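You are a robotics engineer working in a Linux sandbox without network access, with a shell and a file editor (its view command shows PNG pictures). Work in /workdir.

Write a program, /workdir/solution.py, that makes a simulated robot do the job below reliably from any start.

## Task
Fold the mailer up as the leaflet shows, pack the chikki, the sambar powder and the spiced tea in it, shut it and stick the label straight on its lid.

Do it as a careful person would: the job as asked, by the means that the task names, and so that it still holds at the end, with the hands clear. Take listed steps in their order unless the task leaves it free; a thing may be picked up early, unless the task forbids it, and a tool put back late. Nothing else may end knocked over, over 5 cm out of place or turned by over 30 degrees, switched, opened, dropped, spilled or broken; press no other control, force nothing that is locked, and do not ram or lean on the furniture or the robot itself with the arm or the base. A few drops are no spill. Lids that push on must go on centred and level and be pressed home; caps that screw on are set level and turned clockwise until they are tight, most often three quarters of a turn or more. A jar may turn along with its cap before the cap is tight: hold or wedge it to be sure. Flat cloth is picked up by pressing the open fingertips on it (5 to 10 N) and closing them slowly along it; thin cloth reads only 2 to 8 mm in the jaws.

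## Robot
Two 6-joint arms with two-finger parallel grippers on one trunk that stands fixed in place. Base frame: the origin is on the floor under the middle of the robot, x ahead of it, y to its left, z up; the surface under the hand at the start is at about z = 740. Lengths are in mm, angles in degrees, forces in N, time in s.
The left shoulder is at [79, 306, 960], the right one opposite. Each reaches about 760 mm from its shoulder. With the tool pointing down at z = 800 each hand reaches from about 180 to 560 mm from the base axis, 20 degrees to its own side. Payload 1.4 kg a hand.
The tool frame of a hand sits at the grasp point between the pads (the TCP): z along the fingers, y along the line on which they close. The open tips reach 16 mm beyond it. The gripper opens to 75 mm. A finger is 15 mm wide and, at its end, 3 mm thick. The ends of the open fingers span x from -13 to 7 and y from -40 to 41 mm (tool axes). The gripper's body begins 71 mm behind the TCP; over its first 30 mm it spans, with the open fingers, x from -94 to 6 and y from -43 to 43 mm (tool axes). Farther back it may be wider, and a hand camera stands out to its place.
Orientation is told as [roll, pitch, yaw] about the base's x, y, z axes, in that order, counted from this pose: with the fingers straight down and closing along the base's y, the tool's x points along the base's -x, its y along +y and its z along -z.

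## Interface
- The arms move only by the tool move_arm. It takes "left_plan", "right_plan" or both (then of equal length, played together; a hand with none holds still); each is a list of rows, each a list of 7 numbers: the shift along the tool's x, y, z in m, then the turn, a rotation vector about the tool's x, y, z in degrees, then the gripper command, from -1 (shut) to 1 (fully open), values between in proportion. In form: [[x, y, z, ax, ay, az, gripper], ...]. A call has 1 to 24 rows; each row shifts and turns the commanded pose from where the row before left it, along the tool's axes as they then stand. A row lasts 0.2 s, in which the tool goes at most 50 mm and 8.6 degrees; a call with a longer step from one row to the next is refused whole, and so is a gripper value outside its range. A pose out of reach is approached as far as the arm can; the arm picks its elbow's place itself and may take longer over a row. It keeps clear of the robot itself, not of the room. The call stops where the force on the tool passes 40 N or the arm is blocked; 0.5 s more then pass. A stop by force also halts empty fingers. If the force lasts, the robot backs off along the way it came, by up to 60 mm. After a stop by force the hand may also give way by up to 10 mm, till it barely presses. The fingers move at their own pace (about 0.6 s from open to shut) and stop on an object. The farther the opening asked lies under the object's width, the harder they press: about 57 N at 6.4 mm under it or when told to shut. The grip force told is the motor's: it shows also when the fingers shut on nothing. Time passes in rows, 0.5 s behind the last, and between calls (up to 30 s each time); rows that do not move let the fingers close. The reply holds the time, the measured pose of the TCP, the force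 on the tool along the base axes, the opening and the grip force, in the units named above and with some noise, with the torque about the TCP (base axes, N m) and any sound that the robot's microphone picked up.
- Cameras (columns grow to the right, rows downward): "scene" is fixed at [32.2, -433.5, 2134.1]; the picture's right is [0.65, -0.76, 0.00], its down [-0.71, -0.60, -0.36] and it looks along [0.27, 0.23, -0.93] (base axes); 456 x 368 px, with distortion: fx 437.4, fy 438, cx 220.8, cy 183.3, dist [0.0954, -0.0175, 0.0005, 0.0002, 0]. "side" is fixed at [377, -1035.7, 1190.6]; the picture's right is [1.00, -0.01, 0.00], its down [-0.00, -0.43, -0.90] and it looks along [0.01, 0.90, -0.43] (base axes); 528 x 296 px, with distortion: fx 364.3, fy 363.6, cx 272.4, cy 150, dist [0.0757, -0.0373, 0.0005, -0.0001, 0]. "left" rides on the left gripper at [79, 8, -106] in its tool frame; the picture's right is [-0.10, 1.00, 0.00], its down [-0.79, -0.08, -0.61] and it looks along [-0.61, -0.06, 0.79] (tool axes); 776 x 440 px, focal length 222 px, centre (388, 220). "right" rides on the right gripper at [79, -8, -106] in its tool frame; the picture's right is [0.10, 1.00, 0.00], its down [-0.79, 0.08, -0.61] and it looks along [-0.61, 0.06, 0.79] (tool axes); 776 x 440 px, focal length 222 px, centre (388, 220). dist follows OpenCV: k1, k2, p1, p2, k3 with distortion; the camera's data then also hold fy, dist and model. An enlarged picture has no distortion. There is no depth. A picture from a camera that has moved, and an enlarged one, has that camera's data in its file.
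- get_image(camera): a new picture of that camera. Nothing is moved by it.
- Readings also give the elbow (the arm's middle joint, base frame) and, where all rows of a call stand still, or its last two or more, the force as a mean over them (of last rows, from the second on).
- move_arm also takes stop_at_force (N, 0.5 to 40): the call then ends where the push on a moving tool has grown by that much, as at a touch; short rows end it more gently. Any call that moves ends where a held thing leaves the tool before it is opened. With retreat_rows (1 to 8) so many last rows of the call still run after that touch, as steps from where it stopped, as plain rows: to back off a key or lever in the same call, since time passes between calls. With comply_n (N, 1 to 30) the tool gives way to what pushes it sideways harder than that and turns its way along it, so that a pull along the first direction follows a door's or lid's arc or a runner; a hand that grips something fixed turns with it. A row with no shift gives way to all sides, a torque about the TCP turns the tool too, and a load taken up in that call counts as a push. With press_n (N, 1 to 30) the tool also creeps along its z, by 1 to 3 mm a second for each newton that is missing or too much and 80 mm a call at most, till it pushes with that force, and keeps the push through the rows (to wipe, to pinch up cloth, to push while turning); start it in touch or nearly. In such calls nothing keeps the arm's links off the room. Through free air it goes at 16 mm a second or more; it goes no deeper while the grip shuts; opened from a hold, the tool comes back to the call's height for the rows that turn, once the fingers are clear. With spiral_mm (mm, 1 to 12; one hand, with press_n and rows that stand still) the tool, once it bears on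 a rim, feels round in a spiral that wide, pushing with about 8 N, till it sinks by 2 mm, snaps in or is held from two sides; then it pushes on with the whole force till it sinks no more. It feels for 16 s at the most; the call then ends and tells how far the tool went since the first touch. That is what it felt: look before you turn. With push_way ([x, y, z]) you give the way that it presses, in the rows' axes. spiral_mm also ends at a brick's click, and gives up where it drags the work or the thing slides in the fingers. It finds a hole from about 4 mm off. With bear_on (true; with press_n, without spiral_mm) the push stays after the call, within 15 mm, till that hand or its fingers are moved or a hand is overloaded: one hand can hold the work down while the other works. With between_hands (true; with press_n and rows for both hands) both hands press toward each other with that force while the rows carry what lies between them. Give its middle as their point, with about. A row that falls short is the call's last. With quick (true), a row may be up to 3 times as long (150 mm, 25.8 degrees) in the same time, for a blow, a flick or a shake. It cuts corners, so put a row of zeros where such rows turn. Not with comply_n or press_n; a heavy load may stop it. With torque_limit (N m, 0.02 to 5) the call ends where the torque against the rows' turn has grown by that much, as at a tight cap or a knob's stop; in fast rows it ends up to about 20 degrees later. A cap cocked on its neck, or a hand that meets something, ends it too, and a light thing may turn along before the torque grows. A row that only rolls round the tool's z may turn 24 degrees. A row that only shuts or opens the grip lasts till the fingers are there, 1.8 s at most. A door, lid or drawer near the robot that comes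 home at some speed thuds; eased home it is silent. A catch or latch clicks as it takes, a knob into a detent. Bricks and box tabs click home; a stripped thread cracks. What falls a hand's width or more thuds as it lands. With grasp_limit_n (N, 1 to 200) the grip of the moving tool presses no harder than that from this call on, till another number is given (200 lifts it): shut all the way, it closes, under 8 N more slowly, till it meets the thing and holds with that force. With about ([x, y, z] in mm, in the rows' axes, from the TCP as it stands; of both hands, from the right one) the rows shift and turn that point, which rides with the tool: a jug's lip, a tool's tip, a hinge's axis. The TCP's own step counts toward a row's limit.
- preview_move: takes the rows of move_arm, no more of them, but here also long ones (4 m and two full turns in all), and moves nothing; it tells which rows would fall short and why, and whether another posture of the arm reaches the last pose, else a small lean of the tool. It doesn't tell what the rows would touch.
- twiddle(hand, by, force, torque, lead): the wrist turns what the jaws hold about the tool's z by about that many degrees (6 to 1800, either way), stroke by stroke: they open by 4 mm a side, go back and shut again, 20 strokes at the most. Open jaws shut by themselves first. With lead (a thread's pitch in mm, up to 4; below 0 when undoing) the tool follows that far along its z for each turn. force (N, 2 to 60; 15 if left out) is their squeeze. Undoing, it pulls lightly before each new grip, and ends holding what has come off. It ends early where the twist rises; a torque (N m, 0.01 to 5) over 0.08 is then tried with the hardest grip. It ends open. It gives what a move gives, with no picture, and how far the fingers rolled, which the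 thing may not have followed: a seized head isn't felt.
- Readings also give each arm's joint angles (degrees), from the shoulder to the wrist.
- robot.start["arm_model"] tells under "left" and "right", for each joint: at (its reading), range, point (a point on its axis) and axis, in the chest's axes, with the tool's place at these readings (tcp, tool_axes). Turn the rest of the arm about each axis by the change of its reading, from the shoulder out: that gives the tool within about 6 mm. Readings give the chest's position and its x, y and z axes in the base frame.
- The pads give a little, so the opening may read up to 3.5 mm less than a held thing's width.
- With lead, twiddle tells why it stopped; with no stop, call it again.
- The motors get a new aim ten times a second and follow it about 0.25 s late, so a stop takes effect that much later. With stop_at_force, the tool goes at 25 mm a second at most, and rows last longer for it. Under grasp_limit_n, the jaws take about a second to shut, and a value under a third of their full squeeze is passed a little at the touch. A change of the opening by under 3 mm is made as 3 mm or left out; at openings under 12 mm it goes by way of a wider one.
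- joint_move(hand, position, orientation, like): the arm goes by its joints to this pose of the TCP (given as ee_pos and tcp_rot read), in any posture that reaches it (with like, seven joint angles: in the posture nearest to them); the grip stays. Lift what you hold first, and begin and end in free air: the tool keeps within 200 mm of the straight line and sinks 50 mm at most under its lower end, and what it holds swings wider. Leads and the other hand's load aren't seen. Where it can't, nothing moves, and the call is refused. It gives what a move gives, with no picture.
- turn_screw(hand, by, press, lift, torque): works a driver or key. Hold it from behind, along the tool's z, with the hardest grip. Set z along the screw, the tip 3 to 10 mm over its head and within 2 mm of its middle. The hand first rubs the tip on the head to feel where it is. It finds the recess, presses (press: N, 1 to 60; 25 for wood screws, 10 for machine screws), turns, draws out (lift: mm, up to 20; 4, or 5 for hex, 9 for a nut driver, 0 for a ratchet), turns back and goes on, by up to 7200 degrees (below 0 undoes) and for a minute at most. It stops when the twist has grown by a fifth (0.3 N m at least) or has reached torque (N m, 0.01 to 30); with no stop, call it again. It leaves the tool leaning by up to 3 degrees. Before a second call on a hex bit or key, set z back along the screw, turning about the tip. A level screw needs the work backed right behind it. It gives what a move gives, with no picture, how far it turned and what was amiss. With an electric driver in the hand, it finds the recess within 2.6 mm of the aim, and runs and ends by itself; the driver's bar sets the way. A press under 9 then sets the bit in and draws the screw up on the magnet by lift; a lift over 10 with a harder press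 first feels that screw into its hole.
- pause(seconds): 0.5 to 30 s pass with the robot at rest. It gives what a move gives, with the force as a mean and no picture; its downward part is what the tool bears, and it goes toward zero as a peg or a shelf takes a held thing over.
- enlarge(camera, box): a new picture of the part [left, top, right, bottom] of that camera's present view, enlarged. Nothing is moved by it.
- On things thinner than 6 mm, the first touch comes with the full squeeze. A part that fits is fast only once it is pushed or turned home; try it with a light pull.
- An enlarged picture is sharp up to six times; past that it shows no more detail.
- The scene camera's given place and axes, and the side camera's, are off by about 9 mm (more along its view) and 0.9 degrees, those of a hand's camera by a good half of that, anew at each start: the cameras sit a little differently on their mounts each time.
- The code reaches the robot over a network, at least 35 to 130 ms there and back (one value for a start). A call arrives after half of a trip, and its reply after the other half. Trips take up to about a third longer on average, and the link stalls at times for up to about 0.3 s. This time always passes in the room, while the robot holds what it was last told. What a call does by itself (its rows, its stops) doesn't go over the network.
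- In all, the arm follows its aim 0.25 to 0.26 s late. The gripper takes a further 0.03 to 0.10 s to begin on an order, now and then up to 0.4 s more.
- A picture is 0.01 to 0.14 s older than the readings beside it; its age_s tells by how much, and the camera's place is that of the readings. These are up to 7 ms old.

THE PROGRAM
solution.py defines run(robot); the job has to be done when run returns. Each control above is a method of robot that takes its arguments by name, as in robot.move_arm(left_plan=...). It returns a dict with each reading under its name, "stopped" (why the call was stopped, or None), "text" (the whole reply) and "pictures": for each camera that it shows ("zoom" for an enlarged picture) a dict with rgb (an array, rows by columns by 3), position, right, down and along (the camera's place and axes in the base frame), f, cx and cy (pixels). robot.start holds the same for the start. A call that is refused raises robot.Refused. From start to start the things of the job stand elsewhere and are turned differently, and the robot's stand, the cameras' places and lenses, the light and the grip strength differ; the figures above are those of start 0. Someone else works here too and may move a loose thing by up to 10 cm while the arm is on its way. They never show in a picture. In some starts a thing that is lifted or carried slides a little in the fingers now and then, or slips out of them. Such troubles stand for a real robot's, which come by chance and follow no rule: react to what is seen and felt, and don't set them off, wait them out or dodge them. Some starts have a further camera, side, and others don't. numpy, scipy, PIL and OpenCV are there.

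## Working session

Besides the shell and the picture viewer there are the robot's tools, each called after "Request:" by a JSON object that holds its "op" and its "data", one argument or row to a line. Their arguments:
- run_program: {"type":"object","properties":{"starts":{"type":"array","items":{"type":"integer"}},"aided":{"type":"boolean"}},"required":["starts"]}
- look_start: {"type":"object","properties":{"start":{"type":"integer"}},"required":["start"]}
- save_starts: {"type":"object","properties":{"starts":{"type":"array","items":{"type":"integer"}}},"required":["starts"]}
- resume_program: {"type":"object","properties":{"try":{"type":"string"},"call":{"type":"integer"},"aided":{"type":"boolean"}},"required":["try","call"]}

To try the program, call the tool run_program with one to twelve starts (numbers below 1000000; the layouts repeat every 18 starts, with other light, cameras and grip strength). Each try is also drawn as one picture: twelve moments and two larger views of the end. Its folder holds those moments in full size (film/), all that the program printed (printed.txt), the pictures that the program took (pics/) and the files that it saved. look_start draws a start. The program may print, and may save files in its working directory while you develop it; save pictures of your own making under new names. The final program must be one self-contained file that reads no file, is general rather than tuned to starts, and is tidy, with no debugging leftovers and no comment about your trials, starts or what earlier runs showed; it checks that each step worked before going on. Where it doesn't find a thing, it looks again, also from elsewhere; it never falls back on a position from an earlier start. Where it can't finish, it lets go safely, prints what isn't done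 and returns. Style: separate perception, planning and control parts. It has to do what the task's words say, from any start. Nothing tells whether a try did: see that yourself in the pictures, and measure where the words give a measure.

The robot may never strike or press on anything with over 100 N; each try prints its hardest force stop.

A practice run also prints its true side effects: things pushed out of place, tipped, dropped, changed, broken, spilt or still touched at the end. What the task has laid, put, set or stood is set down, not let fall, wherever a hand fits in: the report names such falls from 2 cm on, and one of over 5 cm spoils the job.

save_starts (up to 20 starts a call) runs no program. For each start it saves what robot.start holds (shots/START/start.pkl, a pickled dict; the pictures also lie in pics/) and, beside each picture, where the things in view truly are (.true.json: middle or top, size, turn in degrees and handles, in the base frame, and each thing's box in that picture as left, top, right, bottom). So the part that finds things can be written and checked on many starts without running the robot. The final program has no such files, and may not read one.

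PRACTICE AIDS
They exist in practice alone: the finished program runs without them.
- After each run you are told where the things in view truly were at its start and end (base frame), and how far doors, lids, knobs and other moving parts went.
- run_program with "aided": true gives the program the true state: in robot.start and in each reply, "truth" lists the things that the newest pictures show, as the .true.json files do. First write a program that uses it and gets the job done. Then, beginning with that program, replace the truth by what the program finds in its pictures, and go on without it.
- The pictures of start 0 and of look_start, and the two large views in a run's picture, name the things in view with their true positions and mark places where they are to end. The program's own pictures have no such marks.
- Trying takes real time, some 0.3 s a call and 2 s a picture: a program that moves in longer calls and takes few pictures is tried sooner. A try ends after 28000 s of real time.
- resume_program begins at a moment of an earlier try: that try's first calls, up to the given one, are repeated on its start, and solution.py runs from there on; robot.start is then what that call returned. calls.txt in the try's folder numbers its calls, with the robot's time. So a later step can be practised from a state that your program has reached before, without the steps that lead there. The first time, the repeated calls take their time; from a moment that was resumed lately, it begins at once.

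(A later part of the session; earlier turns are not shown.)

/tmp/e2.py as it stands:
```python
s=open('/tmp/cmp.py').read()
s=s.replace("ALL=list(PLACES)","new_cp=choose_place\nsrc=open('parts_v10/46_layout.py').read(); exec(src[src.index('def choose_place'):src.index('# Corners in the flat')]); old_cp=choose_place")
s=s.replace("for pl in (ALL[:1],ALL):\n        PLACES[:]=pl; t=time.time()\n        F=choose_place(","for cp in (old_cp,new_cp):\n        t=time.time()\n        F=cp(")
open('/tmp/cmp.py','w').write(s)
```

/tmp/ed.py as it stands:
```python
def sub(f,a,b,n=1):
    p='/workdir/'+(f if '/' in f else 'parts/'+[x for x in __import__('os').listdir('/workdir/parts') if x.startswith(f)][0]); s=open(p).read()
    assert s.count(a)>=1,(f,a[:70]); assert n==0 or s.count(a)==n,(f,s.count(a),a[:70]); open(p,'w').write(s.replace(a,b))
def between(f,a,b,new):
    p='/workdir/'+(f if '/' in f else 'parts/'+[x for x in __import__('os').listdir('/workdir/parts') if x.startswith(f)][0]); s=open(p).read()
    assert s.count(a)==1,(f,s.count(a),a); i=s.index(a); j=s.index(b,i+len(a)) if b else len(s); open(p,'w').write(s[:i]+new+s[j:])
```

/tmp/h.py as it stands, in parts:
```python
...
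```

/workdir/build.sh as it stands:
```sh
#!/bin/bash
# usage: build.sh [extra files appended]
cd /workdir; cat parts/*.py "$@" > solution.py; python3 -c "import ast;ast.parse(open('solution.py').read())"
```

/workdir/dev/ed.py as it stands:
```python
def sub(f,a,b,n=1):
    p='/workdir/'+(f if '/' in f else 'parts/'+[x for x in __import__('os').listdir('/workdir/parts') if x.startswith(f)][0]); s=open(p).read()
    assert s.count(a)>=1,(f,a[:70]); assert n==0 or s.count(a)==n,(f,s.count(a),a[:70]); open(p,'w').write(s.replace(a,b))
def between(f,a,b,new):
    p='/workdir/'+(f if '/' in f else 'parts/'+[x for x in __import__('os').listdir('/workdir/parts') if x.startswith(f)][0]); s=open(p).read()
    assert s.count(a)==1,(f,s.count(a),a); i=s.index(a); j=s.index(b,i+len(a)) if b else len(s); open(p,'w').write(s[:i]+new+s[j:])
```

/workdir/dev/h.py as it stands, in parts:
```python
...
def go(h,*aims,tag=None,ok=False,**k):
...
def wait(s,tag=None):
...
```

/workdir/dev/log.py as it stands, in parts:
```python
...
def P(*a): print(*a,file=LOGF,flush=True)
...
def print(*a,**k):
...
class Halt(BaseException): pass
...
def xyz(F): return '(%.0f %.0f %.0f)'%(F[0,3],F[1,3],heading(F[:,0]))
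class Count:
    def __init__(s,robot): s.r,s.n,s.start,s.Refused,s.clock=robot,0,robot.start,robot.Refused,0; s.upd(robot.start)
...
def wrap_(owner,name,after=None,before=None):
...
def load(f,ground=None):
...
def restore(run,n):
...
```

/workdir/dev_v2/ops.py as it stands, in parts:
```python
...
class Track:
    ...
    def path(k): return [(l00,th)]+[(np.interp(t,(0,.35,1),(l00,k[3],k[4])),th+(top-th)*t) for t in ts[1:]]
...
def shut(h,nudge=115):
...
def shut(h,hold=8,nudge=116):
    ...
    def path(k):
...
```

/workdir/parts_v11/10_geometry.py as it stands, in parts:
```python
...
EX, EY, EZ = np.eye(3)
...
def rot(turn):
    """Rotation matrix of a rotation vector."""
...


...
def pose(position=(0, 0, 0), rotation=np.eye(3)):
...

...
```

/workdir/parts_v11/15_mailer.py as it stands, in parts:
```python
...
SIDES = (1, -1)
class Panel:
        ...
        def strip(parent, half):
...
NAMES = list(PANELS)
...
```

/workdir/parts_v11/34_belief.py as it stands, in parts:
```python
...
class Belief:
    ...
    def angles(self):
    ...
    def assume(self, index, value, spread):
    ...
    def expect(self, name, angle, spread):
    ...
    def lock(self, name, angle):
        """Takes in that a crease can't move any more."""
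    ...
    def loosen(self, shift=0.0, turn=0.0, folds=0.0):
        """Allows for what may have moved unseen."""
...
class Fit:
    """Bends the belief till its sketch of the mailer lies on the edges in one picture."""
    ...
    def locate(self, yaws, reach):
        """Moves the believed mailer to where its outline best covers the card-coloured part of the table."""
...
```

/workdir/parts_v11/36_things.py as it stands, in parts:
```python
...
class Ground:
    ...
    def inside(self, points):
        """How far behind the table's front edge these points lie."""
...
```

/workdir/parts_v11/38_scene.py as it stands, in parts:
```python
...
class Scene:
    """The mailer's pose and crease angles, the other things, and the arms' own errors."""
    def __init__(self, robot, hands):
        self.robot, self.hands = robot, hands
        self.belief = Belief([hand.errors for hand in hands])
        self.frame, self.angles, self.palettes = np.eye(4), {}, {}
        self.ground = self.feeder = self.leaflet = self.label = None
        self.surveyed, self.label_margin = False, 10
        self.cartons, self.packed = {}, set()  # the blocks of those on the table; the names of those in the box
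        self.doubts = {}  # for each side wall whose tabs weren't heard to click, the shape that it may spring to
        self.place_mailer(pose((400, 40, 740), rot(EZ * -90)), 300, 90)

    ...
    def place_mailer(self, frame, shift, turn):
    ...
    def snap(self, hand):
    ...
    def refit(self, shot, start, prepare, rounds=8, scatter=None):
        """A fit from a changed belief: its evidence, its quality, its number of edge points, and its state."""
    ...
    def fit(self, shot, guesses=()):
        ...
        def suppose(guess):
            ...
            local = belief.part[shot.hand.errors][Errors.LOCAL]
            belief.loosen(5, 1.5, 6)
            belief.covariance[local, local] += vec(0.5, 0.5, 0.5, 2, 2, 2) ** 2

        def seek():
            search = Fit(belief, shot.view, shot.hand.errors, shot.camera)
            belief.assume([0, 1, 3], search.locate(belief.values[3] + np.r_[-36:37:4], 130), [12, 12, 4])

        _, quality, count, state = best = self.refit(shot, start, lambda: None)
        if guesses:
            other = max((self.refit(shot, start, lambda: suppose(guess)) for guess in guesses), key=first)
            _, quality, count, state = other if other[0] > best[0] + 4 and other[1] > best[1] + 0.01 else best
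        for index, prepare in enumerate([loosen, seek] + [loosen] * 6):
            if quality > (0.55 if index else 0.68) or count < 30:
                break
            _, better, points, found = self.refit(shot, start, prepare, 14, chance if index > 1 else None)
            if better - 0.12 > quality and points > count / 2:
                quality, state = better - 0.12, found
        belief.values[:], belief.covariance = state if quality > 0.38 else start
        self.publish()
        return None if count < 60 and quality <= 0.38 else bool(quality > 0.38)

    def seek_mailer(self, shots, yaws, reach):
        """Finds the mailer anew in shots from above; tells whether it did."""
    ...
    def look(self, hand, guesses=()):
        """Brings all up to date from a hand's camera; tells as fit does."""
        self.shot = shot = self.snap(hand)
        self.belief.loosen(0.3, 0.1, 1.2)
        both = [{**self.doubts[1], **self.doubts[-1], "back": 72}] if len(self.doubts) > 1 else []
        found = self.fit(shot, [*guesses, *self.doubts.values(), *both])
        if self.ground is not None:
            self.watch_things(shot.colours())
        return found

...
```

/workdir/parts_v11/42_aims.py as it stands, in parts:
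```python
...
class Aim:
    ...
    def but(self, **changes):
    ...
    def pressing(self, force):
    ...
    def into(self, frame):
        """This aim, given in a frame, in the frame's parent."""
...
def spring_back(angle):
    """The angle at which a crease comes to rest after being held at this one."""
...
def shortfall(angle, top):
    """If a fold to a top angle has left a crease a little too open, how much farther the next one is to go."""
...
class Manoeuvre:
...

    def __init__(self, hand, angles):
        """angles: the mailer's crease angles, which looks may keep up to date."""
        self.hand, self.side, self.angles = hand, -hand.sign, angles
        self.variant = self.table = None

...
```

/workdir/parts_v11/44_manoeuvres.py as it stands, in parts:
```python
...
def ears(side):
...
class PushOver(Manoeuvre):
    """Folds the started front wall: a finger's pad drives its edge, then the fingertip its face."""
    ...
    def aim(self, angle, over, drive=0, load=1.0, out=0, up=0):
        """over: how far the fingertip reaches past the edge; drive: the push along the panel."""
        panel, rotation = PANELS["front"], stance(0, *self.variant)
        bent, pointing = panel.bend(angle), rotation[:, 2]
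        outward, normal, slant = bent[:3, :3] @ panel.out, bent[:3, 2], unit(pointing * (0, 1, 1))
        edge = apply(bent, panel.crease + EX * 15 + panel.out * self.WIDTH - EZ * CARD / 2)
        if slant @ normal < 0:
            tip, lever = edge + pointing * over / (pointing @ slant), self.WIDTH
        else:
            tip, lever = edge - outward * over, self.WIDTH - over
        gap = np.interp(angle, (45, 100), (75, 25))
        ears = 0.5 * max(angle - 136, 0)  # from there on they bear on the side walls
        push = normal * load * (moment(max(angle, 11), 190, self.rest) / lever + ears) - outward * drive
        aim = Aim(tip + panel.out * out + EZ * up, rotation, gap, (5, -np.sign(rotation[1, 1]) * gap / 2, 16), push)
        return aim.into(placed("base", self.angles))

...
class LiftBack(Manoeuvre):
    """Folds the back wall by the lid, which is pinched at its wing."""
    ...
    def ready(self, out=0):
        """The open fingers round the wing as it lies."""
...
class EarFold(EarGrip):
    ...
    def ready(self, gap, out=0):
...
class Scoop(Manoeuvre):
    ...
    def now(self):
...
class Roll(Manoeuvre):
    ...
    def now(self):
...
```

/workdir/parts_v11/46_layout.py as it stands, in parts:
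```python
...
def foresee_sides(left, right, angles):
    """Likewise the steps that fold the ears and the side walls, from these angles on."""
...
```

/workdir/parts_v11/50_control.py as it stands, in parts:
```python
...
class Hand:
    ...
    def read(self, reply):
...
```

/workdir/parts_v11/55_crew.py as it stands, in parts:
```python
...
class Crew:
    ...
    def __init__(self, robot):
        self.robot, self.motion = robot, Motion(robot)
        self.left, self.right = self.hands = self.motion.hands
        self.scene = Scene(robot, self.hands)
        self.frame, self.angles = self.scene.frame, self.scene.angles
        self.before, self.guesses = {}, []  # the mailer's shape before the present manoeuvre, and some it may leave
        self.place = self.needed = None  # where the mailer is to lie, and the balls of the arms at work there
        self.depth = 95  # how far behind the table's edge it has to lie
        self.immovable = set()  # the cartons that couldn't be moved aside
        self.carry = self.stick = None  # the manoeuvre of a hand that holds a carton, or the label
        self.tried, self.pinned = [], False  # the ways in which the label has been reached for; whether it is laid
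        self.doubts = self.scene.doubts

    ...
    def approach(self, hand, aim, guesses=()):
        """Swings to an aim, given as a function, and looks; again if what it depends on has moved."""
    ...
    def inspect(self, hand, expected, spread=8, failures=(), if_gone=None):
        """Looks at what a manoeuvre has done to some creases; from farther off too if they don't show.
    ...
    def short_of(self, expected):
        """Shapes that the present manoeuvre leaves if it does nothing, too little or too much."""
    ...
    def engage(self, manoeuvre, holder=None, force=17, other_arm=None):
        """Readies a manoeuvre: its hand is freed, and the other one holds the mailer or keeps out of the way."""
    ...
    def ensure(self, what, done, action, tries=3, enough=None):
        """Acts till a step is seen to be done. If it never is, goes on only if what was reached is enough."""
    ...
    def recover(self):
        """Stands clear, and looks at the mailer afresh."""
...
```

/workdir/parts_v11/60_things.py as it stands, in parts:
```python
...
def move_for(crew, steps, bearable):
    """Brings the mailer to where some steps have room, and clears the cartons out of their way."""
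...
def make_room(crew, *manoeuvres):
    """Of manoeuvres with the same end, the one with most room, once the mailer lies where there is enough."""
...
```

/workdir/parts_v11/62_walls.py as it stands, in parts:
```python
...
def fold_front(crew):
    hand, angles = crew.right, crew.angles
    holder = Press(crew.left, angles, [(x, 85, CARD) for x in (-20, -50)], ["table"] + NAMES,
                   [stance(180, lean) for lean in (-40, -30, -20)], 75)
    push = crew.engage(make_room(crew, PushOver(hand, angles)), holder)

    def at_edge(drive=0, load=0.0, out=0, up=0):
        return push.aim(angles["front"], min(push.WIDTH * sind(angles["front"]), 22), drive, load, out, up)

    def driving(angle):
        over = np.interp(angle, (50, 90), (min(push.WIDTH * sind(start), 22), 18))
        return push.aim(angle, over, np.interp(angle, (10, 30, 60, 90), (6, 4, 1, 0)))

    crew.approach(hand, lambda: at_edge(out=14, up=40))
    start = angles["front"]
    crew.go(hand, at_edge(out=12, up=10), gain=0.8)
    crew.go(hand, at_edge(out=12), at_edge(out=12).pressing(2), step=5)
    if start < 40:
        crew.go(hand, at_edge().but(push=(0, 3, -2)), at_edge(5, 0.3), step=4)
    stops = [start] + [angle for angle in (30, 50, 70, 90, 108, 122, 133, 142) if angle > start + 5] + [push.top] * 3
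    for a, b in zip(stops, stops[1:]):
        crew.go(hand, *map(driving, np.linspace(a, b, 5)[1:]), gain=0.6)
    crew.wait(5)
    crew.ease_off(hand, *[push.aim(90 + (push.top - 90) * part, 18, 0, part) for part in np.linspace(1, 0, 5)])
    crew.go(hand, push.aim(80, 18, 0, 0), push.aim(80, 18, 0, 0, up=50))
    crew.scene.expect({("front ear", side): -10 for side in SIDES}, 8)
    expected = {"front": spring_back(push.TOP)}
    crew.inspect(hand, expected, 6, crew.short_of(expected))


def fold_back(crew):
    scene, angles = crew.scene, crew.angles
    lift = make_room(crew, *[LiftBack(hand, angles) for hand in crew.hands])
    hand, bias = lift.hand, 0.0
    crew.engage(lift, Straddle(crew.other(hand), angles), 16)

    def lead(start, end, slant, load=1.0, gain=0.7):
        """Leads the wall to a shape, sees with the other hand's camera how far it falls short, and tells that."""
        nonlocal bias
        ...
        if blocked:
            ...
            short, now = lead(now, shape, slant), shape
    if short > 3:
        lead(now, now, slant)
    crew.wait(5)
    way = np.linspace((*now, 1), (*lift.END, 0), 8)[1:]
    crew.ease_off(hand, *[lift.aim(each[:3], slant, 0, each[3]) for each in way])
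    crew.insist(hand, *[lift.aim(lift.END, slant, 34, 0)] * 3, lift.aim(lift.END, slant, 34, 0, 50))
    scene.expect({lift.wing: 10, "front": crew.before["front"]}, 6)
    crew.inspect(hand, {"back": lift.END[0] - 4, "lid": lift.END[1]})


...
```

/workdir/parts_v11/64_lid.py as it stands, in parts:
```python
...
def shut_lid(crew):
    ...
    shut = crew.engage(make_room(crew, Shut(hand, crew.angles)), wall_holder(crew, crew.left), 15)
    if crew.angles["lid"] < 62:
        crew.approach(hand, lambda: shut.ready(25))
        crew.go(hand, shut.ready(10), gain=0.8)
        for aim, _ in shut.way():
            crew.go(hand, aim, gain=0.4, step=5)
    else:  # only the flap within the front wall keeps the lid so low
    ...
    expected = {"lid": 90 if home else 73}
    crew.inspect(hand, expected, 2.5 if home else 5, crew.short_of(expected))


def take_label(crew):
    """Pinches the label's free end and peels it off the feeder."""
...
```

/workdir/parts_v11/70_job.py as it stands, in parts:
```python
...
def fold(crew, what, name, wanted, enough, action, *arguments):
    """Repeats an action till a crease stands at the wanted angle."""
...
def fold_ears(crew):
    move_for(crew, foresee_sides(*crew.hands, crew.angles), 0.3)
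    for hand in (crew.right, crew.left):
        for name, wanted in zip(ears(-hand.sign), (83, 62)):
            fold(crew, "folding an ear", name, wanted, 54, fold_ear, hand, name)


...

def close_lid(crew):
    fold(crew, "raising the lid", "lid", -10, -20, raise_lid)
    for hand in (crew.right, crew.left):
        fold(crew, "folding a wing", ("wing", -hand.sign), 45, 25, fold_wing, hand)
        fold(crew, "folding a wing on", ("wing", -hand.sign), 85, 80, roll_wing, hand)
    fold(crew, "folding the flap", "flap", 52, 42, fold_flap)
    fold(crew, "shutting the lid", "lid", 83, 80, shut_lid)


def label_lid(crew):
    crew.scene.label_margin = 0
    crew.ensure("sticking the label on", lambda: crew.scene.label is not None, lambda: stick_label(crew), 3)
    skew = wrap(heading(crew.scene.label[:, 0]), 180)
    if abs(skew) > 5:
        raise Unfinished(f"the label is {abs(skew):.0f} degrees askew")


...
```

```bash
cd /workdir; python3 - <<'E'
exec(open('dev/ed.py').read())
# --- front wall
sub('44','''    def __init__(self, hand, angles):
        super().__init__(hand, angles)
        self.top = self.TOP + shortfall(angles["front"], self.TOP)
''','''    def __init__(self, hand, angles, along=15):
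        """along: where on the edge the finger works."""
        super().__init__(hand, angles)
        self.along, self.top = along, self.TOP + shortfall(angles["front"], self.TOP)
''')
sub('44','panel.crease + EX * 15 + panel.out * self.WIDTH','panel.crease + EX * self.along + panel.out * self.WIDTH')
sub('62','''    push = crew.engage(make_room(crew, PushOver(hand, angles)), holder)
''','''    along = next(crew.push_spots) if angles["front"] < 40 else 15
    push = crew.engage(make_room(crew, PushOver(hand, angles, along)), holder)
''')
between('62','''    crew.go(hand, at_edge(out=12), at_edge(out=12).pressing(2), step=5)
''','''    stops = [start]''','''    if start < 40 and -30 < crew.scene.ground.inside(at_edge(out=12).into(crew.frame).place) < 10:
        up = min(start / 4, 3.5)  # the fingertip comes in over the table's edge, on which it must not catch
        crew.go(hand, at_edge(out=12, up=up), gain=0.6, step=5)
        crew.go(hand, at_edge(up=up).but(push=(0, 3, 0)), at_edge(5, 0.3, up=up), step=4)
    else:
        crew.go(hand, at_edge(out=12), at_edge(out=12).pressing(2), step=5)
        if start < 40:
            crew.go(hand, at_edge().but(push=(0, 3, -2)), at_edge(5, 0.3), step=4)
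''')
sub('55','''        self.immovable = set()''','''        self.push_spots = itertools.cycle((15, 50, 32))  # where a front wall that doesn't come up is taken next
        self.too_short = None  # the hand that couldn't take the back wall far enough
        self.immovable = set()''')
# --- back wall
sub('62','''    lift = make_room(crew, *[LiftBack(hand, angles) for hand in crew.hands])
    hand, bias = lift.hand, 0.0
''','''    lift = make_room(crew, *[LiftBack(hand, angles) for hand in crew.hands if hand is not crew.too_short])
    hand, bias, crew.too_short = lift.hand, 0.0, None
''')
sub('62','''    if short > 3:
        lead(now, now, slant)
    crew.wait(5)
''','''    if short > 3:
        short = lead(now, now, slant)
    crew.too_short, rest = hand if short > 20 else None, min(spring_back(now[0] - short), lift.END[0] - 4)
    crew.wait(5)
''')
sub('62','''    crew.inspect(hand, {"back": lift.END[0] - 4, "lid": lift.END[1]})''','''    crew.inspect(hand, {"back": rest, "lid": lift.END[1]})''')
sub('70','''    move_for(crew, foresee_sides(*crew.hands, crew.angles), 0.3)
''','''    move_for(crew, foresee_sides(*crew.hands, crew.angles), 0.3)
    fold(crew, "folding the back wall on", "back", 55, 40, fold_back)
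''')
# --- lid
sub('38','''        self.place_mailer(pose((400, 40, 740)''','''        self.reopened = []  # while the lid is being shut, the shape that it may spring back to
        self.quality = 0.0  # of the last fit
        self.place_mailer(pose((400, 40, 740)''')
between('38','''        def seek():''','''        _, quality, count, state = best''','''        def seek(guess):
            suppose(guess)
            search = Fit(belief, shot.view, shot.hand.errors, shot.camera)
            belief.assume([0, 1, 3], search.locate(belief.values[3] + np.r_[-36:37:4], 130), [12, 12, 4])

        def shift(guess):
            suppose(guess)
            belief.loosen(18, 5)

''')
between('38','''        for index, prepare in enumerate([loosen, seek]''','''            if better - 0.12''','''        retries = [(loosen, None), (partial(seek, {}), None)]
        retries += [(partial(move, guess), None) for guess in self.reopened for move in (seek, shift)]
        for index, (prepare, scatter) in enumerate(retries + [(loosen, chance)] * 6):
            if quality > (0.55 if index else 0.68) or count < 30:
                break
            _, better, points, found = self.refit(shot, start, prepare, 14, scatter)
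''')
sub('38','''        belief.values[:], belief.covariance = state if quality > 0.38 else start
''','''        belief.values[:], belief.covariance = state if quality > 0.38 else start
        self.quality = quality
''')
sub('38','''[*guesses, *self.doubts.values(), *both])''','''[*guesses, *self.doubts.values(), *both, *self.reopened])''')
sub('64','''    if crew.angles["lid"] < 62:
        crew.approach(hand, lambda: shut.ready(25))
        crew.go(hand, shut.ready(10), gain=0.8)
''','''    if crew.angles["lid"] < 62:
        crew.approach(hand, lambda: shut.ready(25))
        crew.scene.reopened = [{name: crew.angles[name] for name in ("lid", "flap", ("wing", 1), ("wing", -1))}]
        crew.go(hand, shut.ready(10), gain=0.8)
''')
sub('64','''    crew.inspect(hand, expected, 2.5 if home else 5, crew.short_of(expected))
''','''    crew.inspect(hand, expected, 2.5 if home else 5, crew.short_of(expected))
    if crew.scene.quality < 0.55 or crew.angles["lid"] < 62:
        crew.recover()
''')
between('70','def close_lid(crew):','def label_lid','''def close_lid(crew):
    def close():
        if crew.angles["lid"] < 30:
            fold(crew, "raising the lid", "lid", -10, -20, raise_lid)
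            for hand in (crew.right, crew.left):
                fold(crew, "folding a wing", ("wing", -hand.sign), 45, 25, fold_wing, hand)
                fold(crew, "folding a wing on", ("wing", -hand.sign), 85, 80, roll_wing, hand)
            fold(crew, "folding the flap", "flap", 52, 42, fold_flap)
        shut_lid(crew)

    crew.ensure("shutting the lid", lambda: crew.angles["lid"] > 83, close, 4, lambda: crew.angles["lid"] > 80)
    crew.scene.reopened = []


''')
E
head -30 parts/10*; cat parts/00* 2>/dev/null | head -40; ls parts; grep -h -A22 "shut_lid" runs/09[67]*/log.txt | grep look | awk '{print $5}' | tr '\n' ' '; echo; for f in runs/09[567]*/log.txt; do awk '/shut_lid/{f=1} /stick_label/{f=0} f&&/ look /{s=s" "$3 $5} END{print s}' $f; done; cat dev/ck.py; tail -25 dev/log.py; ls dev/h.py dev/e2.py; cat dev/e2.py | head -30
```

```text
"""Folds a mailer from its flat blank, packs three cartons in it, shuts it and labels its lid.

The parts, in this order: geometry and models of the mailer and the arms; perception, which fits these models to the
hand cameras' pictures; planning, which chooses manoeuvres, routes and places that have room; control, which carries
them out and checks what they did; and the job itself.
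"""

import itertools

import cv2
import numpy as np
from scipy.ndimage import binary_erosion
from scipy.optimize import nnls

# ============================================================================
# Geometry: poses are 4 x 4 matrices, lengths mm, angles degrees
# ============================================================================

EX, EY, EZ = np.eye(3)
FINGERS_DOWN = np.diag([-1.0, 1.0, -1.0])


def vec(*values):
    return np.array(values, float)


def first(items):
    return items[0]


10_geometry.py
15_mailer.py
20_kinematics.py
25_shapes.py
30_camera.py
32_sketch.py
34_belief.py
36_things.py
38_scene.py
40_room.py
42_aims.py
44_manoeuvres.py
46_layout.py
50_control.py
55_crew.py
60_things.py
62_walls.py
64_lid.py
70_job.py
q0.72/273 q0.82/103 q0.86/124 q0.69/267 q0.78/80 q0.80/99 q0.70/309 q0.82/68 q0.78/131 q0.69/305 q0.78/76 q0.80/134 q0.53/270 q0.80/47 q0.85/86 q0.67/311 q0.81/101 q0.80/125 q0.86/155 q0.81/151 q0.88/130 q0.82/80 q0.73/43 q0.67/265 q0.77/112 q0.84/136 q0.77/73 q0.69/131 q0.79/102 q0.80/166 q0.73/203 q0.79/214 q0.72/86 q0.68/45 q0.65/318 q0.77/82 q0.84/128 q0.62/300 q0.78/70 q0.85/94 



 Lq0.72/273 Rq0.82/103 Rq0.86/124 Rq0.84/105
 Lq0.69/267 Rq0.78/80 Rq0.80/99 Rq0.79/134
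 Lq0.70/309 Rq0.82/68 Rq0.78/131 Rq0.77/138
 Lq0.69/305 Rq0.78/76 Rq0.80/134 Rq0.87/113
 Lq0.53/270 Rq0.80/47 Rq0.85/86 Rq0.78/121
 Lq0.67/311 Rq0.81/101 Rq0.80/125 Lq0.86/155 Rq0.81/151 Rq0.88/130 Rq0.82/80
 Lq0.67/265 Rq0.77/112 Rq0.84/136 Rq0.86/108
 Rq0.77/73 Rq0.69/131 Rq0.79/102 Lq0.80/166 Rq0.73/203 Rq0.79/214 Rq0.72/86

 Lq0.65/318 Rq0.77/82 Rq0.84/128 Rq0.83/97

 Lq0.62/300 Rq0.78/70 Rq0.85/94 Rq0.81/119












import sys,glob,json,pickle,os
for f in sorted(glob.glob('/workdir/parts/*.py')): exec(compile(open(f).read(),f,'exec'))
np.set_printoptions(precision=1,suppress=True,linewidth=200)
def load(f,ground=None):
    u=type('U',(pickle.Unpickler,),{'persistent_load':lambda s,i:{'robot':None,'none':None,'ground':ground}[i] if i[0]!='C' else globals()[i[1:]]})
    return u(open(f,'rb')).load()
def restore(run,n):
    c=load('/workdir/runs/%s/ck_%d.pkl'%(run,n),load('/workdir/runs/%s/ck_ground.pkl'%run)); b=c.scene.belief
    for eye,part in b.part.items(): eye.values=b.values[part[0]:part[-1]+1]
    return c
    for eye,part in b.part.items(): eye.values=b.values[part[0]:part[-1]+1]
    if not hasattr(c,'doubts'): c.doubts=c.scene.doubts={}
    if not hasattr(c,"stick"): c.stick=None
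    if not hasattr(c,"tried"): c.tried=[]
    if not hasattr(b,"give"): b.give=np.array([0.2 if name == "base" or name[0] == "top" else 1 for name in NAMES])
    CREW[0]=c; RB[0].n=n; c.motion.reply=RB[0].start; return c
def checkpoint(c,*a,**k):
    import os
    if GUARD and TRUE and max(abs(c.angles[k]-TANG.get(k,c.angles[k])) for k in ('front','back','lid',('outer',1),('outer',-1)))>28: P('GUARD',shape()); raise Halt()
    if c.scene.surveyed:
        if not os.path.exists('ck_ground.pkl'): dump(c.scene.ground,'ck_ground.pkl',True)
        dump(c,'ck_%d.pkl'%RB[0].n)
for n_ in 'move_carton shove drag start_panel fold_front fold_back fold_ear raise_side roll_side seat_side raise_lid fold_wing fold_flap roll_wing shut_lid stick_label'.split(): wrap_(None,n_,before=checkpoint)
_run=run; RESUME=None; TWEAK=lambda robot:None
def run(robot):
    RB[0]=Count(robot); TWEAK(robot); pickle.dump({k:v for k,v in robot.start.items()},open('start.pkl','wb'))
    if STOP_AFTER:
        for k in list(STEPS)[STOP_AFTER:]: del STEPS[k]
    try:
        if RESUME: RESUME[2](restore(*RESUME[:2]))
        else: _run(RB[0])
    except Halt: P('HALT')
    except Exception: P('CRASH',traceback.format_exc()[-1200:])
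    P('END #%d t%.0f cpu%.0f'%(RB[0].n,RB[0].clock,time.process_time()),shape(),thing('label'),*[thing(x) for x in CARTONS])
    pickle.dump(DATA,open('data.pkl','wb'))
dev/e2.py
dev/h.py
def snap(h,tag):
    p=RB.get_image(camera=h.name)['pictures'][h.name]
    DATA.append(dict(n=RB.n,tag=tag,cam=h.name,pic=p,reply={k:v for k,v in m.reply.items() if k!='pictures'},truth=dict(TRUE),ang=dict(TANG),state=state(),command=h.command))
def main(robot):
    import time; t0=time.time()
    begin(robot); survey()
    m.play({h:spaced(h.aim,[Aim((360,h.sign*300,1000),rot(EY*-18)@FINGERS_DOWN,75)],40,6) for h in m.hands})
    for h in m.hands: snap(h,'far')
    for h in m.hands:
        foot=h.linkage.foot*(1,1,0); c=M[:3,3]*(1,1,0); d=min(np.linalg.norm(c-foot),420); p=foot+unit(c-foot)*d+EZ*M[2,3]; Z=rot(EZ*(heading(c-foot)+h.sign*45))
        for i,(z,r) in enumerate(((55,np.eye(3)),(80,rot(EX*-h.sign*25)@rot(EZ*-h.sign*90)),(80,rot(EY*-25)@rot(EX*h.sign*15)@rot(EZ*-h.sign*30)))):
            swing(h,Aim(p+EZ*z,Z@r@FINGERS_DOWN,75).into(inverse(M)),keep=True); look(h,need=0.2)
            if i==0: fingertips(h)
        swing(h,Aim((300,h.sign*380,950),FINGERS_DOWN,75).into(inverse(M)),keep=True)
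    for h,n in ((L,'sambar powder'),(R,'chikki'),(R,'spiced tea')):
        t=TRUE[n]; C=inverse(M)@pose((*t['centre'][:2],M[2,3]),rot(EZ*t['yaw']))
        g=lambda k,u:Aim((0,0,7+u),rot(EY*k[0])@rot(EZ*k[1])@FINGERS_DOWN,75).into(C)
        k=best_of(h,{k:[(g(k,60),{},[],30)] for k in itertools.product((0,-10,10,-20,20,-30,30),(0,180))},n,False)
        swing(h,g(k,60),keep=True); snap(h,n)
    t=TRUE['label']; C=inverse(M)@pose(t['centre'],rot(EZ*t['yaw']))
    k=best_of(R,{k:[(label_grip(k,40,35,10).into(C),{},[],25)] for k in itertools.product(range(-60,76,15),(25,35,45),SIDES)},'label',False)
    swing(R,label_grip(k,40,35,10).into(C),keep=True); snap(R,'label'); swing(R,Aim((300,-380,950),FINGERS_DOWN,75).into(inverse(M)),keep=True)
    h=L if M[1,3]>0 else R; N=8; G=pose((0,0,0),rot(EZ*(12 if M[1,0]<-0.99 else np.clip(wrap(-90-B.values[3]),-15,15)))); G[:3,3]=M[:3,:3].T@vec(0,25,0)
    g=lambda k,t,u=0:Aim((0,0,3+u),rot(EZ*k[0])@rot(EY*k[1])@FINGERS_DOWN,75,(6 if k[1]<0 else -5 if k[1]>0 else 0,0,16)).into(blend(np.eye(4),G,t))
    k=best_of(h,{k:[(g(k,t),{},['table']+NAMES,30) for t in (0,1)] for k in itertools.product(range(0,360,15),(0,-15,15))},'drag',False)
    swing(h,g(k,0,40),keep=True); look(h); T=Track(h); T(g(k,0,10)); T(g(k,0),g(k,0).but(push=(0,0,-N)),step=4,gain=0,tag='down'); d=unit(G[:3,3])
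    for a in (0,.5): T(*[g(k,t).but(push=-EZ*N+0.4*N*d) for t in np.linspace(a,a+.5,5)[1:]],gain=vec(.5,.5,0),tag=a,step=10)
    T(g(k,1).but(push=-EZ*N),gain=0,tag='end'); unhold(h); goal=M@G; P('goal',goal[:3,3],heading(goal[:,0])); B.assume([0,1,3],[*goal[:2,3],heading(goal[:,0])],[10,10,4]); fix(); look(h,need=0.2); P('real s',time.time()-t0)
```

```bash
cd /workdir; python3 - <<'E'
exec(open('dev/ed.py').read())
sub('10','import itertools\n','import itertools\nfrom functools import partial\n')
E
cat > dev/x_front.py <<'E'
MAXCLOCK=235
def _stop(c,*a):
    if c.angles['front']>70: raise Halt()
wrap_(None,'start_panel',before=_stop)
wrap_(Ground,'inside',after=lambda r,g,p:np.ndim(r)==0 and P('   inside %.1f'%r))
E
grep -n "^class" parts/36*; ./build.sh dev/log.py dev/x_front.py
cat > dev/t119.py <<'E'
exec(open('dev/shots.py').read())
import time
ck=sorted(glob.glob('runs/096_start6*/ck_[0-9]*.pkl'))[0]; run=ck.split('/')[1]; n=int(re.findall(r'ck_(\d+)',ck)[0])
c=restore(run,n)
class R:
    def get_image(s,camera):
        pic=json.load(open(s.f+'.json')); pic['rgb']=cv2.imread(s.f+'.png')[...,::-1]; return {'pictures':{camera:pic}}
r=R(); sc=Scene(r,c.hands); D='runs/099_start119/pics/'
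def show(t): print(t,'q%.2f'%sc.quality,xyz(sc.frame),{(k if isinstance(k,str) else k[0]+str(k[1])):round(sc.angles[k]) for k in('lid','flap',('wing',1),('wing',-1),'base')},flush=True)
def look(name,g=()):
    r.f=D+name; h=getattr(c,name.split('_')[1]); h.gap=GAP.get(name[:3],75); t=time.time(); f=sc.look(h,g); show('%s %s %.1fs'%(name,f,time.time()-t))
GAP={'630':32,'638':32,'640':0,'642':0,'670':32,'673':32,'676':32}
sc.expect(dict.fromkeys(NAMES,0),0.3); shots=[]
for nm in('003_left','004_right'):
    r.f=D+nm; h=getattr(c,nm.split('_')[1]); h.gap=75; shots.append(sc.snap(h))
print(sc.seek_mailer(shots,np.r_[-180:180:4],350)); show('flat')
for f in sorted(glob.glob(D+'0[0-2]*_*t.png'))[4:12]: look(os.path.basename(f)[:-4])
for s in SIDES: sc.lock({**dict(zip(strip(s),(90,85,95))),**dict.fromkeys(ears(s),89.5)})
sc.lock({'base':0,'front':89.5,'back':89.5}); OPEN={'lid':0,'flap':70,('wing',1):90,('wing',-1):90}; sc.expect(OPEN,6)
sc.place_mailer(pose((390,20,0),rot(EZ*-90)),60,15)
for nm in('640_left','642_left','646_right'): look(nm)
S=sc.belief.values.copy(),sc.belief.covariance.copy(); before=dict(sc.angles)
for reopened in([],[{k:before[k] for k in OPEN}]):
    print('reopened',bool(reopened)); sc.belief.values[:],sc.belief.covariance=S[0],S[1].copy(); sc.reopened=reopened
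    sc.expect({'flap':90},3,4); sc.expect({'lid':90},2.5); g=between(before,{'lid':90},(0,.35,.7,1.3))
    look('664_right',g); look('666_right',g)
    for nm in('670_right','673_right','676_right'): look(nm)
    sc.belief.loosen(10,4,8)
    for nm in('679_left','680_right'): look(nm)
E
nohup python3 dev/t119.py > viz/t119.txt 2>&1 &
(nohup sh -c 'python3 dev/dry.py 9; python3 dev/dry.py 3; python3 dev/dry.py 11' > viz/dry_out.txt 2>&1 &) ; sleep 20; cat viz/t119.txt; head -20 dev/dry.py
```

```text
23:class Colours:
68:class Outline:
116:class Ground:
True
flat q0.75 (362 169 740 y-97) {'lid': 0, 'flap': 0, 'wing1': 0, 'wing-1': 0, 'base': 0}
008_left True 0.1s q0.81 (354 170 740 y-96) {'lid': 0, 'flap': 0, 'wing1': 0, 'wing-1': 0, 'base': 0}
009_right True 0.1s q0.81 (353 168 741 y-96) {'lid': 0, 'flap': 0, 'wing1': 0, 'wing-1': 0, 'base': 0}
012_left True 0.1s q0.91 (353 168 741 y-96) {'lid': 0, 'flap': 0, 'wing1': 0, 'wing-1': 0, 'base': 0}
014_left True 0.1s q0.86 (348 170 742 y-95) {'lid': 0, 'flap': 0, 'wing1': 0, 'wing-1': 0, 'base': 0}
017_left True 0.1s q0.90 (348 169 742 y-95) {'lid': 0, 'flap': 0, 'wing1': 0, 'wing-1': 0, 'base': 0}
021_right True 0.1s q0.88 (346 168 742 y-95) {'lid': 0, 'flap': 0, 'wing1': -1, 'wing-1': 0, 'base': 0}
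024_right True 0.1s q0.85 (346 170 742 y-95) {'lid': 0, 'flap': 0, 'wing1': -1, 'wing-1': 0, 'base': 0}
026_right True 0.1s q0.80 (346 170 741 y-95) {'lid': 0, 'flap': 0, 'wing1': -1, 'wing-1': 0, 'base': 0}
640_left True 0.1s q0.77 (354 13 741 y-78) {'lid': 0, 'flap': 70, 'wing1': 90, 'wing-1': 90, 'base': 0}
642_left True 0.1s q0.77 (354 12 741 y-78) {'lid': 0, 'flap': 70, 'wing1': 90, 'wing-1': 90, 'base': 0}
646_right True 0.2s q0.67 (353 13 741 y-78) {'lid': -3, 'flap': 77, 'wing1': 87, 'wing-1': 90, 'base': 0}
reopened False
664_right False 1.7s q0.30 (353 13 741 y-78) {'lid': 90, 'flap': 90, 'wing1': 87, 'wing-1': 90, 'base': 0}
666_right False 1.2s q0.08 (353 13 741 y-78) {'lid': 90, 'flap': 90, 'wing1': 87, 'wing-1': 90, 'base': 0}
670_right False 1.2s q0.08 (353 13 741 y-78) {'lid': 90, 'flap': 90, 'wing1': 87, 'wing-1': 90, 'base': 0}
673_right False 1.3s q0.08 (353 13 741 y-78) {'lid': 90, 'flap': 90, 'wing1': 87, 'wing-1': 90, 'base': 0}
676_right False 1.2s q0.02 (353 13 741 y-78) {'lid': 90, 'flap': 90, 'wing1': 87, 'wing-1': 90, 'base': 0}
679_left False 0.6s q0.25 (353 13 741 y-78) {'lid': 90, 'flap': 90, 'wing1': 87, 'wing-1': 90, 'base': 0}
680_right False 0.8s q0.08 (353 13 741 y-78) {'lid': 90, 'flap': 90, 'wing1': 87, 'wing-1': 90, 'base': 0}
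reopened True
664_right False 1.8s q0.30 (353 13 741 y-78) {'lid': 90, 'flap': 90, 'wing1': 87, 'wing-1': 90, 'base': 0}
666_right False 1.2s q0.06 (353 13 741 y-78) {'lid': 90, 'flap': 90, 'wing1': 87, 'wing-1': 90, 'base': 0}
670_right False 1.2s q0.17 (353 13 741 y-78) {'lid': 90, 'flap': 90, 'wing1': 87, 'wing-1': 90, 'base': 0}
673_right False 1.6s q0.08 (353 13 741 y-78) {'lid': 90, 'flap': 90, 'wing1': 87, 'wing-1': 90, 'base': 0}
676_right False 1.8s q0.07 (353 13 741 y-78) {'lid': 90, 'flap': 90, 'wing1': 87, 'wing-1': 90, 'base': 0}
679_left False 1.3s q0.27 (353 13 741 y-78) {'lid': 90, 'flap': 90, 'wing1': 87, 'wing-1': 90, 'base': 0}
import sys,os,glob
S=int(sys.argv[1]); os.makedirs('/workdir/viz/dry%d'%S,exist_ok=True); os.chdir('/workdir/viz/dry%d'%S)
for f in sorted(glob.glob('/workdir/parts/*.py')): exec(compile(open(f).read(),f,'exec'))
import pickle
START=pickle.load(open('/workdir/shots/10/start.pkl','rb')); w=pickle.load(open('/workdir/dev/W.pkl','rb'))[S]
class Fake:
    class Refused(Exception): pass
    def __init__(s):
        s.start=START; s.T={h:read_pose(START[h+'_ee_pos'],START[h+'_tcp_rot']) for h in('left','right')}; s.g={'left':75,'right':75}; s.t=0
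    def reply(s):
        r={'stopped':None,'text':'','clock':s.t}
        for h,T in s.T.items():
            g=s.g[h]; c=CREW[0]; hand=c.left if h=='left' else c.right
            r.update({h+'_ee_pos':T[:3,3],h+'_tcp_rot':told_angles(T),h+'_wrist_force':[0,0,0],h+'_grip_force':0,h+'_finger_gap':max(g,2.1) if hand.load is None or not c.carry else c.carry.size[1]})
        return r
    def move_arm(s,left_plan=None,right_plan=None,**k):
        for h,p in (('left',left_plan),('right',right_plan)):
            for row in p or []:
                assert np.linalg.norm(row[:3])<=0.05 and np.linalg.norm(row[3:6])<=8.6 and len(p)<=24
                s.T[h]=s.T[h]@nudge(np.r_[np.array(row[:3])*1000,row[3:6]]); s.g[h]=(row[6]+1)*37.5
```

Request:
{"op": "run_program", "data": {
  "starts": [117,99]
}}

```text
start 117: the program ran to its end; ended at 209 s after 118 calls; force stops 0; side effects: parcel is still touched; parcel back is still touched; picture: runs/100_start117/film.png
truly, at the start (base frame, mm): mailer middle [360.0, 124.0, 741.0], turned -100.0 degrees; chikki middle [529.0, -251.0, 749.0], turned -88.0 degrees; mailer inside top [364.0, 123.0, 743.0], turned -100.0 degrees; sambar powder middle [586.0, 450.0, 751.0], turned 4.0 degrees; spiced tea middle [407.0, -238.0, 751.0], turned 9.0 degrees; label middle [595.0, -59.0, 815.0], turned -125.0 degrees; mailer front wall middle [271.0, 138.0, 741.0], turned to 0.0 degrees (shut 90.0, open 0.0); mailer left front ear middle [292.0, 258.0, 741.0], turned to 0.0 degrees (shut 90.0, open 0.0); mailer left outer wall middle [381.0, 252.0, 741.0], turned to 0.0 degrees (shut 90.0, open 0.0); mailer right front ear middle [252.0, 19.0, 742.0], turned to -0.0 degrees (shut 90.0, open 0.0);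 mailer left wall top middle [387.0, 286.0, 741.0], turned to -0.0 degrees (shut 90.0, open 0.0); mailer back wall middle [449.0, 109.0, 741.0], turned to -0.0 degrees (shut 90.0, open 0.0); mailer right outer wall middle [338.0, -5.0, 742.0], turned to 0.0 degrees (shut 90.0, open 0.0); mailer left inner wall middle [393.0, 320.0, 741.0], turned to 0.0 degrees (shut 90.0, open 0.0); mailer left back ear middle [468.0, 228.0, 741.0], turned to 0.0 degrees (shut 90.0, open 0.0); mailer right wall top middle [332.0, -39.0, 742.0], turned to 0.0 degrees (shut 90.0, open 0.0)
truly, at the end (base frame, mm): mailer middle [345.0, 114.0, 742.0], turned -72.0 degrees; chikki middle [529.0, -251.0, 749.0], turned -88.0 degrees; mailer inside top [348.0, 116.0, 743.0], turned -72.0 degrees; sambar powder middle [586.0, 450.0, 751.0], turned 4.0 degrees; spiced tea middle [407.0, -238.0, 751.0], turned 9.0 degrees; label middle [595.0, -59.0, 815.0], turned -125.0 degrees; mailer back wall middle [431.0, 143.0, 741.0], turned to -0.0 degrees (shut 90.0, open 0.0); mailer left back ear middle [391.0, 258.0, 742.0], turned to 0.7 degrees (shut 90.0, open 0.0); mailer front wall middle [287.0, 95.0, 773.0], turned to 87.4 degrees (shut 90.0, open 0.0); mailer left outer wall middle [304.0, 238.0, 742.0], turned to 0.1 degrees (shut 90.0, open 0.0); mailer left lid wing middle [481.0, 276.0, 742.0], turned to 0.1 degrees (shut 90.0, open 0.0); mailer lid middle [515.0, 171.0, 741.0], turned to 0.0 degrees (shut 90.0, open 0.0); mailer right front ear middle [319.0, -21.0, 771.0], turned to -13.8 degrees (shut 90.0, open 0.0); mailer left wall top middle [293.0, 271.0, 742.0], turned to -1.2 degrees (shut 90.0, open 0.0); mailer right outer wall middle [386.0, -9.0, 742.0], turned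 to 0.1 degrees (shut 90.0, open 0.0); mailer left front ear middle [243.0, 208.0, 771.0], turned to -13.8 degrees (shut 90.0, open 0.0)
truly, parts that move: mailer front wall turns from 90 (shut) to 0 (open) degrees: 0 at the start, 0 to 147.2 on the way, 87.4 at the end; mailer left front ear turns from 90 (shut) to 0 (open) degrees: 0 at the start, -13.8 to 0.1 on the way, -13.8 at the end; mailer left outer wall turns from 90 (shut) to 0 (open) degrees: 0 at the start, -0.2 to 0.5 on the way, 0.1 at the end; mailer right front ear turns from 90 (shut) to 0 (open) degrees: -0 at the start, -28.7 to 0.1 on the way, -13.8 at the end; mailer left wall top turns from 90 (shut) to 0 (open) degrees: -0 at the start, -2.9 to 0.6 on the way, -1.2 at the end; mailer back wall turns from 90 (shut) to 0 (open) degrees: -0 at the start, -0.1 to 2.5 on the way, -0 at the end; mailer right outer wall turns from 90 (shut) to 0 (open) degrees: 0 at the start, -0.1 to 0.3 on the way, 0.1 at the end; mailer left inner wall turns from 90 (shut) to 0 (open) degrees: 0 at the start, 0 to 39.3 on the way, 13.8 at the end

start 99: the program ran to its end; ended at 236 s after 123 calls; force stops 0; side effects: parcel is still touched; parcel front is still touched; parcel back is still touched; picture: runs/100_start99/film.png
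truly, at the start (base frame, mm): mailer middle [360.0, 124.0, 741.0], turned -100.0 degrees; chikki middle [529.0, -251.0, 749.0], turned -88.0 degrees; mailer inside top [364.0, 123.0, 743.0], turned -100.0 degrees; sambar powder middle [586.0, 450.0, 751.0], turned 4.0 degrees; spiced tea middle [407.0, -238.0, 751.0], turned 9.0 degrees; label middle [595.0, -59.0, 815.0], turned -125.0 degrees; mailer right inner wall middle [327.0, -73.0, 742.0], turned to 0.0 degrees (shut 90.0, open 0.0); mailer front wall middle [271.0, 138.0, 741.0], turned to 0.0 degrees (shut 90.0, open 0.0); mailer right wall top middle [332.0, -39.0, 742.0], turned to 0.0 degrees (shut 90.0, open 0.0); mailer right outer wall middle [338.0, -5.0, 742.0], turned to 0.0 degrees (shut 90.0, open 0.0); mailer right front ear middle [252.0, 19.0, 742.0], turned to -0.0 degrees (shut 90.0, open 0.0); mailer right back ear middle [428.0, -11.0, 741.0], turned to 0.0 degrees (shut 90.0, open 0.0); mailer left front ear middle [292.0, 258.0, 741.0], turned to 0.0 degrees (shut 90.0, open 0.0); mailer back wall middle [449.0, 109.0, 741.0], turned to -0.0 degrees (shut 90.0, open 0.0); mailer left outer wall middle [381.0, 252.0, 741.0], turned to 0.0 degrees (shut 90.0, open 0.0); mailer left wall top middle [387.0, 286.0, 741.0], turned to -0.0 degrees (shut 90.0, open 0.0)
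truly, at the end (base frame, mm): mailer middle [354.0, 111.0, 741.0], turned -75.0 degrees; chikki middle [529.0, -251.0, 749.0], turned -88.0 degrees; mailer inside top [358.0, 112.0, 743.0], turned -75.0 degrees; sambar powder middle [369.0, 439.0, 751.0], turned 25.0 degrees; spiced tea middle [407.0, -238.0, 751.0], turned 9.0 degrees; label middle [595.0, -59.0, 815.0], turned -125.0 degrees; mailer front wall middle [322.0, 102.0, 760.0], turned to 143.3 degrees (shut 90.0, open 0.0); mailer back wall middle [442.0, 135.0, 741.0], turned to -0.0 degrees (shut 90.0, open 0.0); mailer left back ear middle [408.0, 252.0, 742.0], turned to 0.2 degrees (shut 90.0, open 0.0); mailer right front ear middle [347.0, -15.0, 766.0], turned to -19.1 degrees (shut 90.0, open 0.0); mailer right outer wall middle [389.0, -14.0, 742.0], turned to 0.1 degrees (shut 90.0, open 0.0); mailer left outer wall middle [320.0, 237.0, 742.0], turned to 0.1 degrees (shut 90.0, open 0.0); mailer left lid wing middle [499.0, 265.0, 742.0], turned to 0.2 degrees (shut 90.0, open 0.0); mailer lid middle [527.0, 159.0, 742.0], turned to 0.1 degrees (shut 90.0, open 0.0); mailer right wall top middle [398.0, -48.0, 742.0], turned to -1.2 degrees (shut 90.0, open 0.0); mailer right back ear middle [472.0, 18.0, 742.0], turned to 0.1 degrees (shut 90.0, open 0.0)
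truly, parts that move: mailer right inner wall turns from 90 (shut) to 0 (open) degrees: 0 at the start, 0 to 39.3 on the way, 14 at the end; mailer front wall turns from 90 (shut) to 0 (open) degrees: 0 at the start, 0 to 143.3 on the way, 143.3 at the end; mailer right wall top turns from 90 (shut) to 0 (open) degrees: 0 at the start, -1.9 to 0.7 on the way, -1.2 at the end; mailer right outer wall turns from 90 (shut) to 0 (open) degrees: 0 at the start, -0.1 to 0.3 on the way, 0.1 at the end; mailer right front ear turns from 90 (shut) to 0 (open) degrees: -0 at the start, -19.1 to -0 on the way, -19.1 at the end; mailer right back ear turns from 90 (shut) to 0 (open) degrees: 0 at the start, 0 to 0.1 on the way, 0.1 at the end; mailer left front ear turns from 90 (shut) to 0 (open) degrees: 0 at the start, -2.7 to 0.1 on the way, -2.7 at the end; mailer back wall turns from 90 (shut) to 0 (open) degrees: -0 at the start, -0.3 to 2.7 on the way, -0 at the end
```

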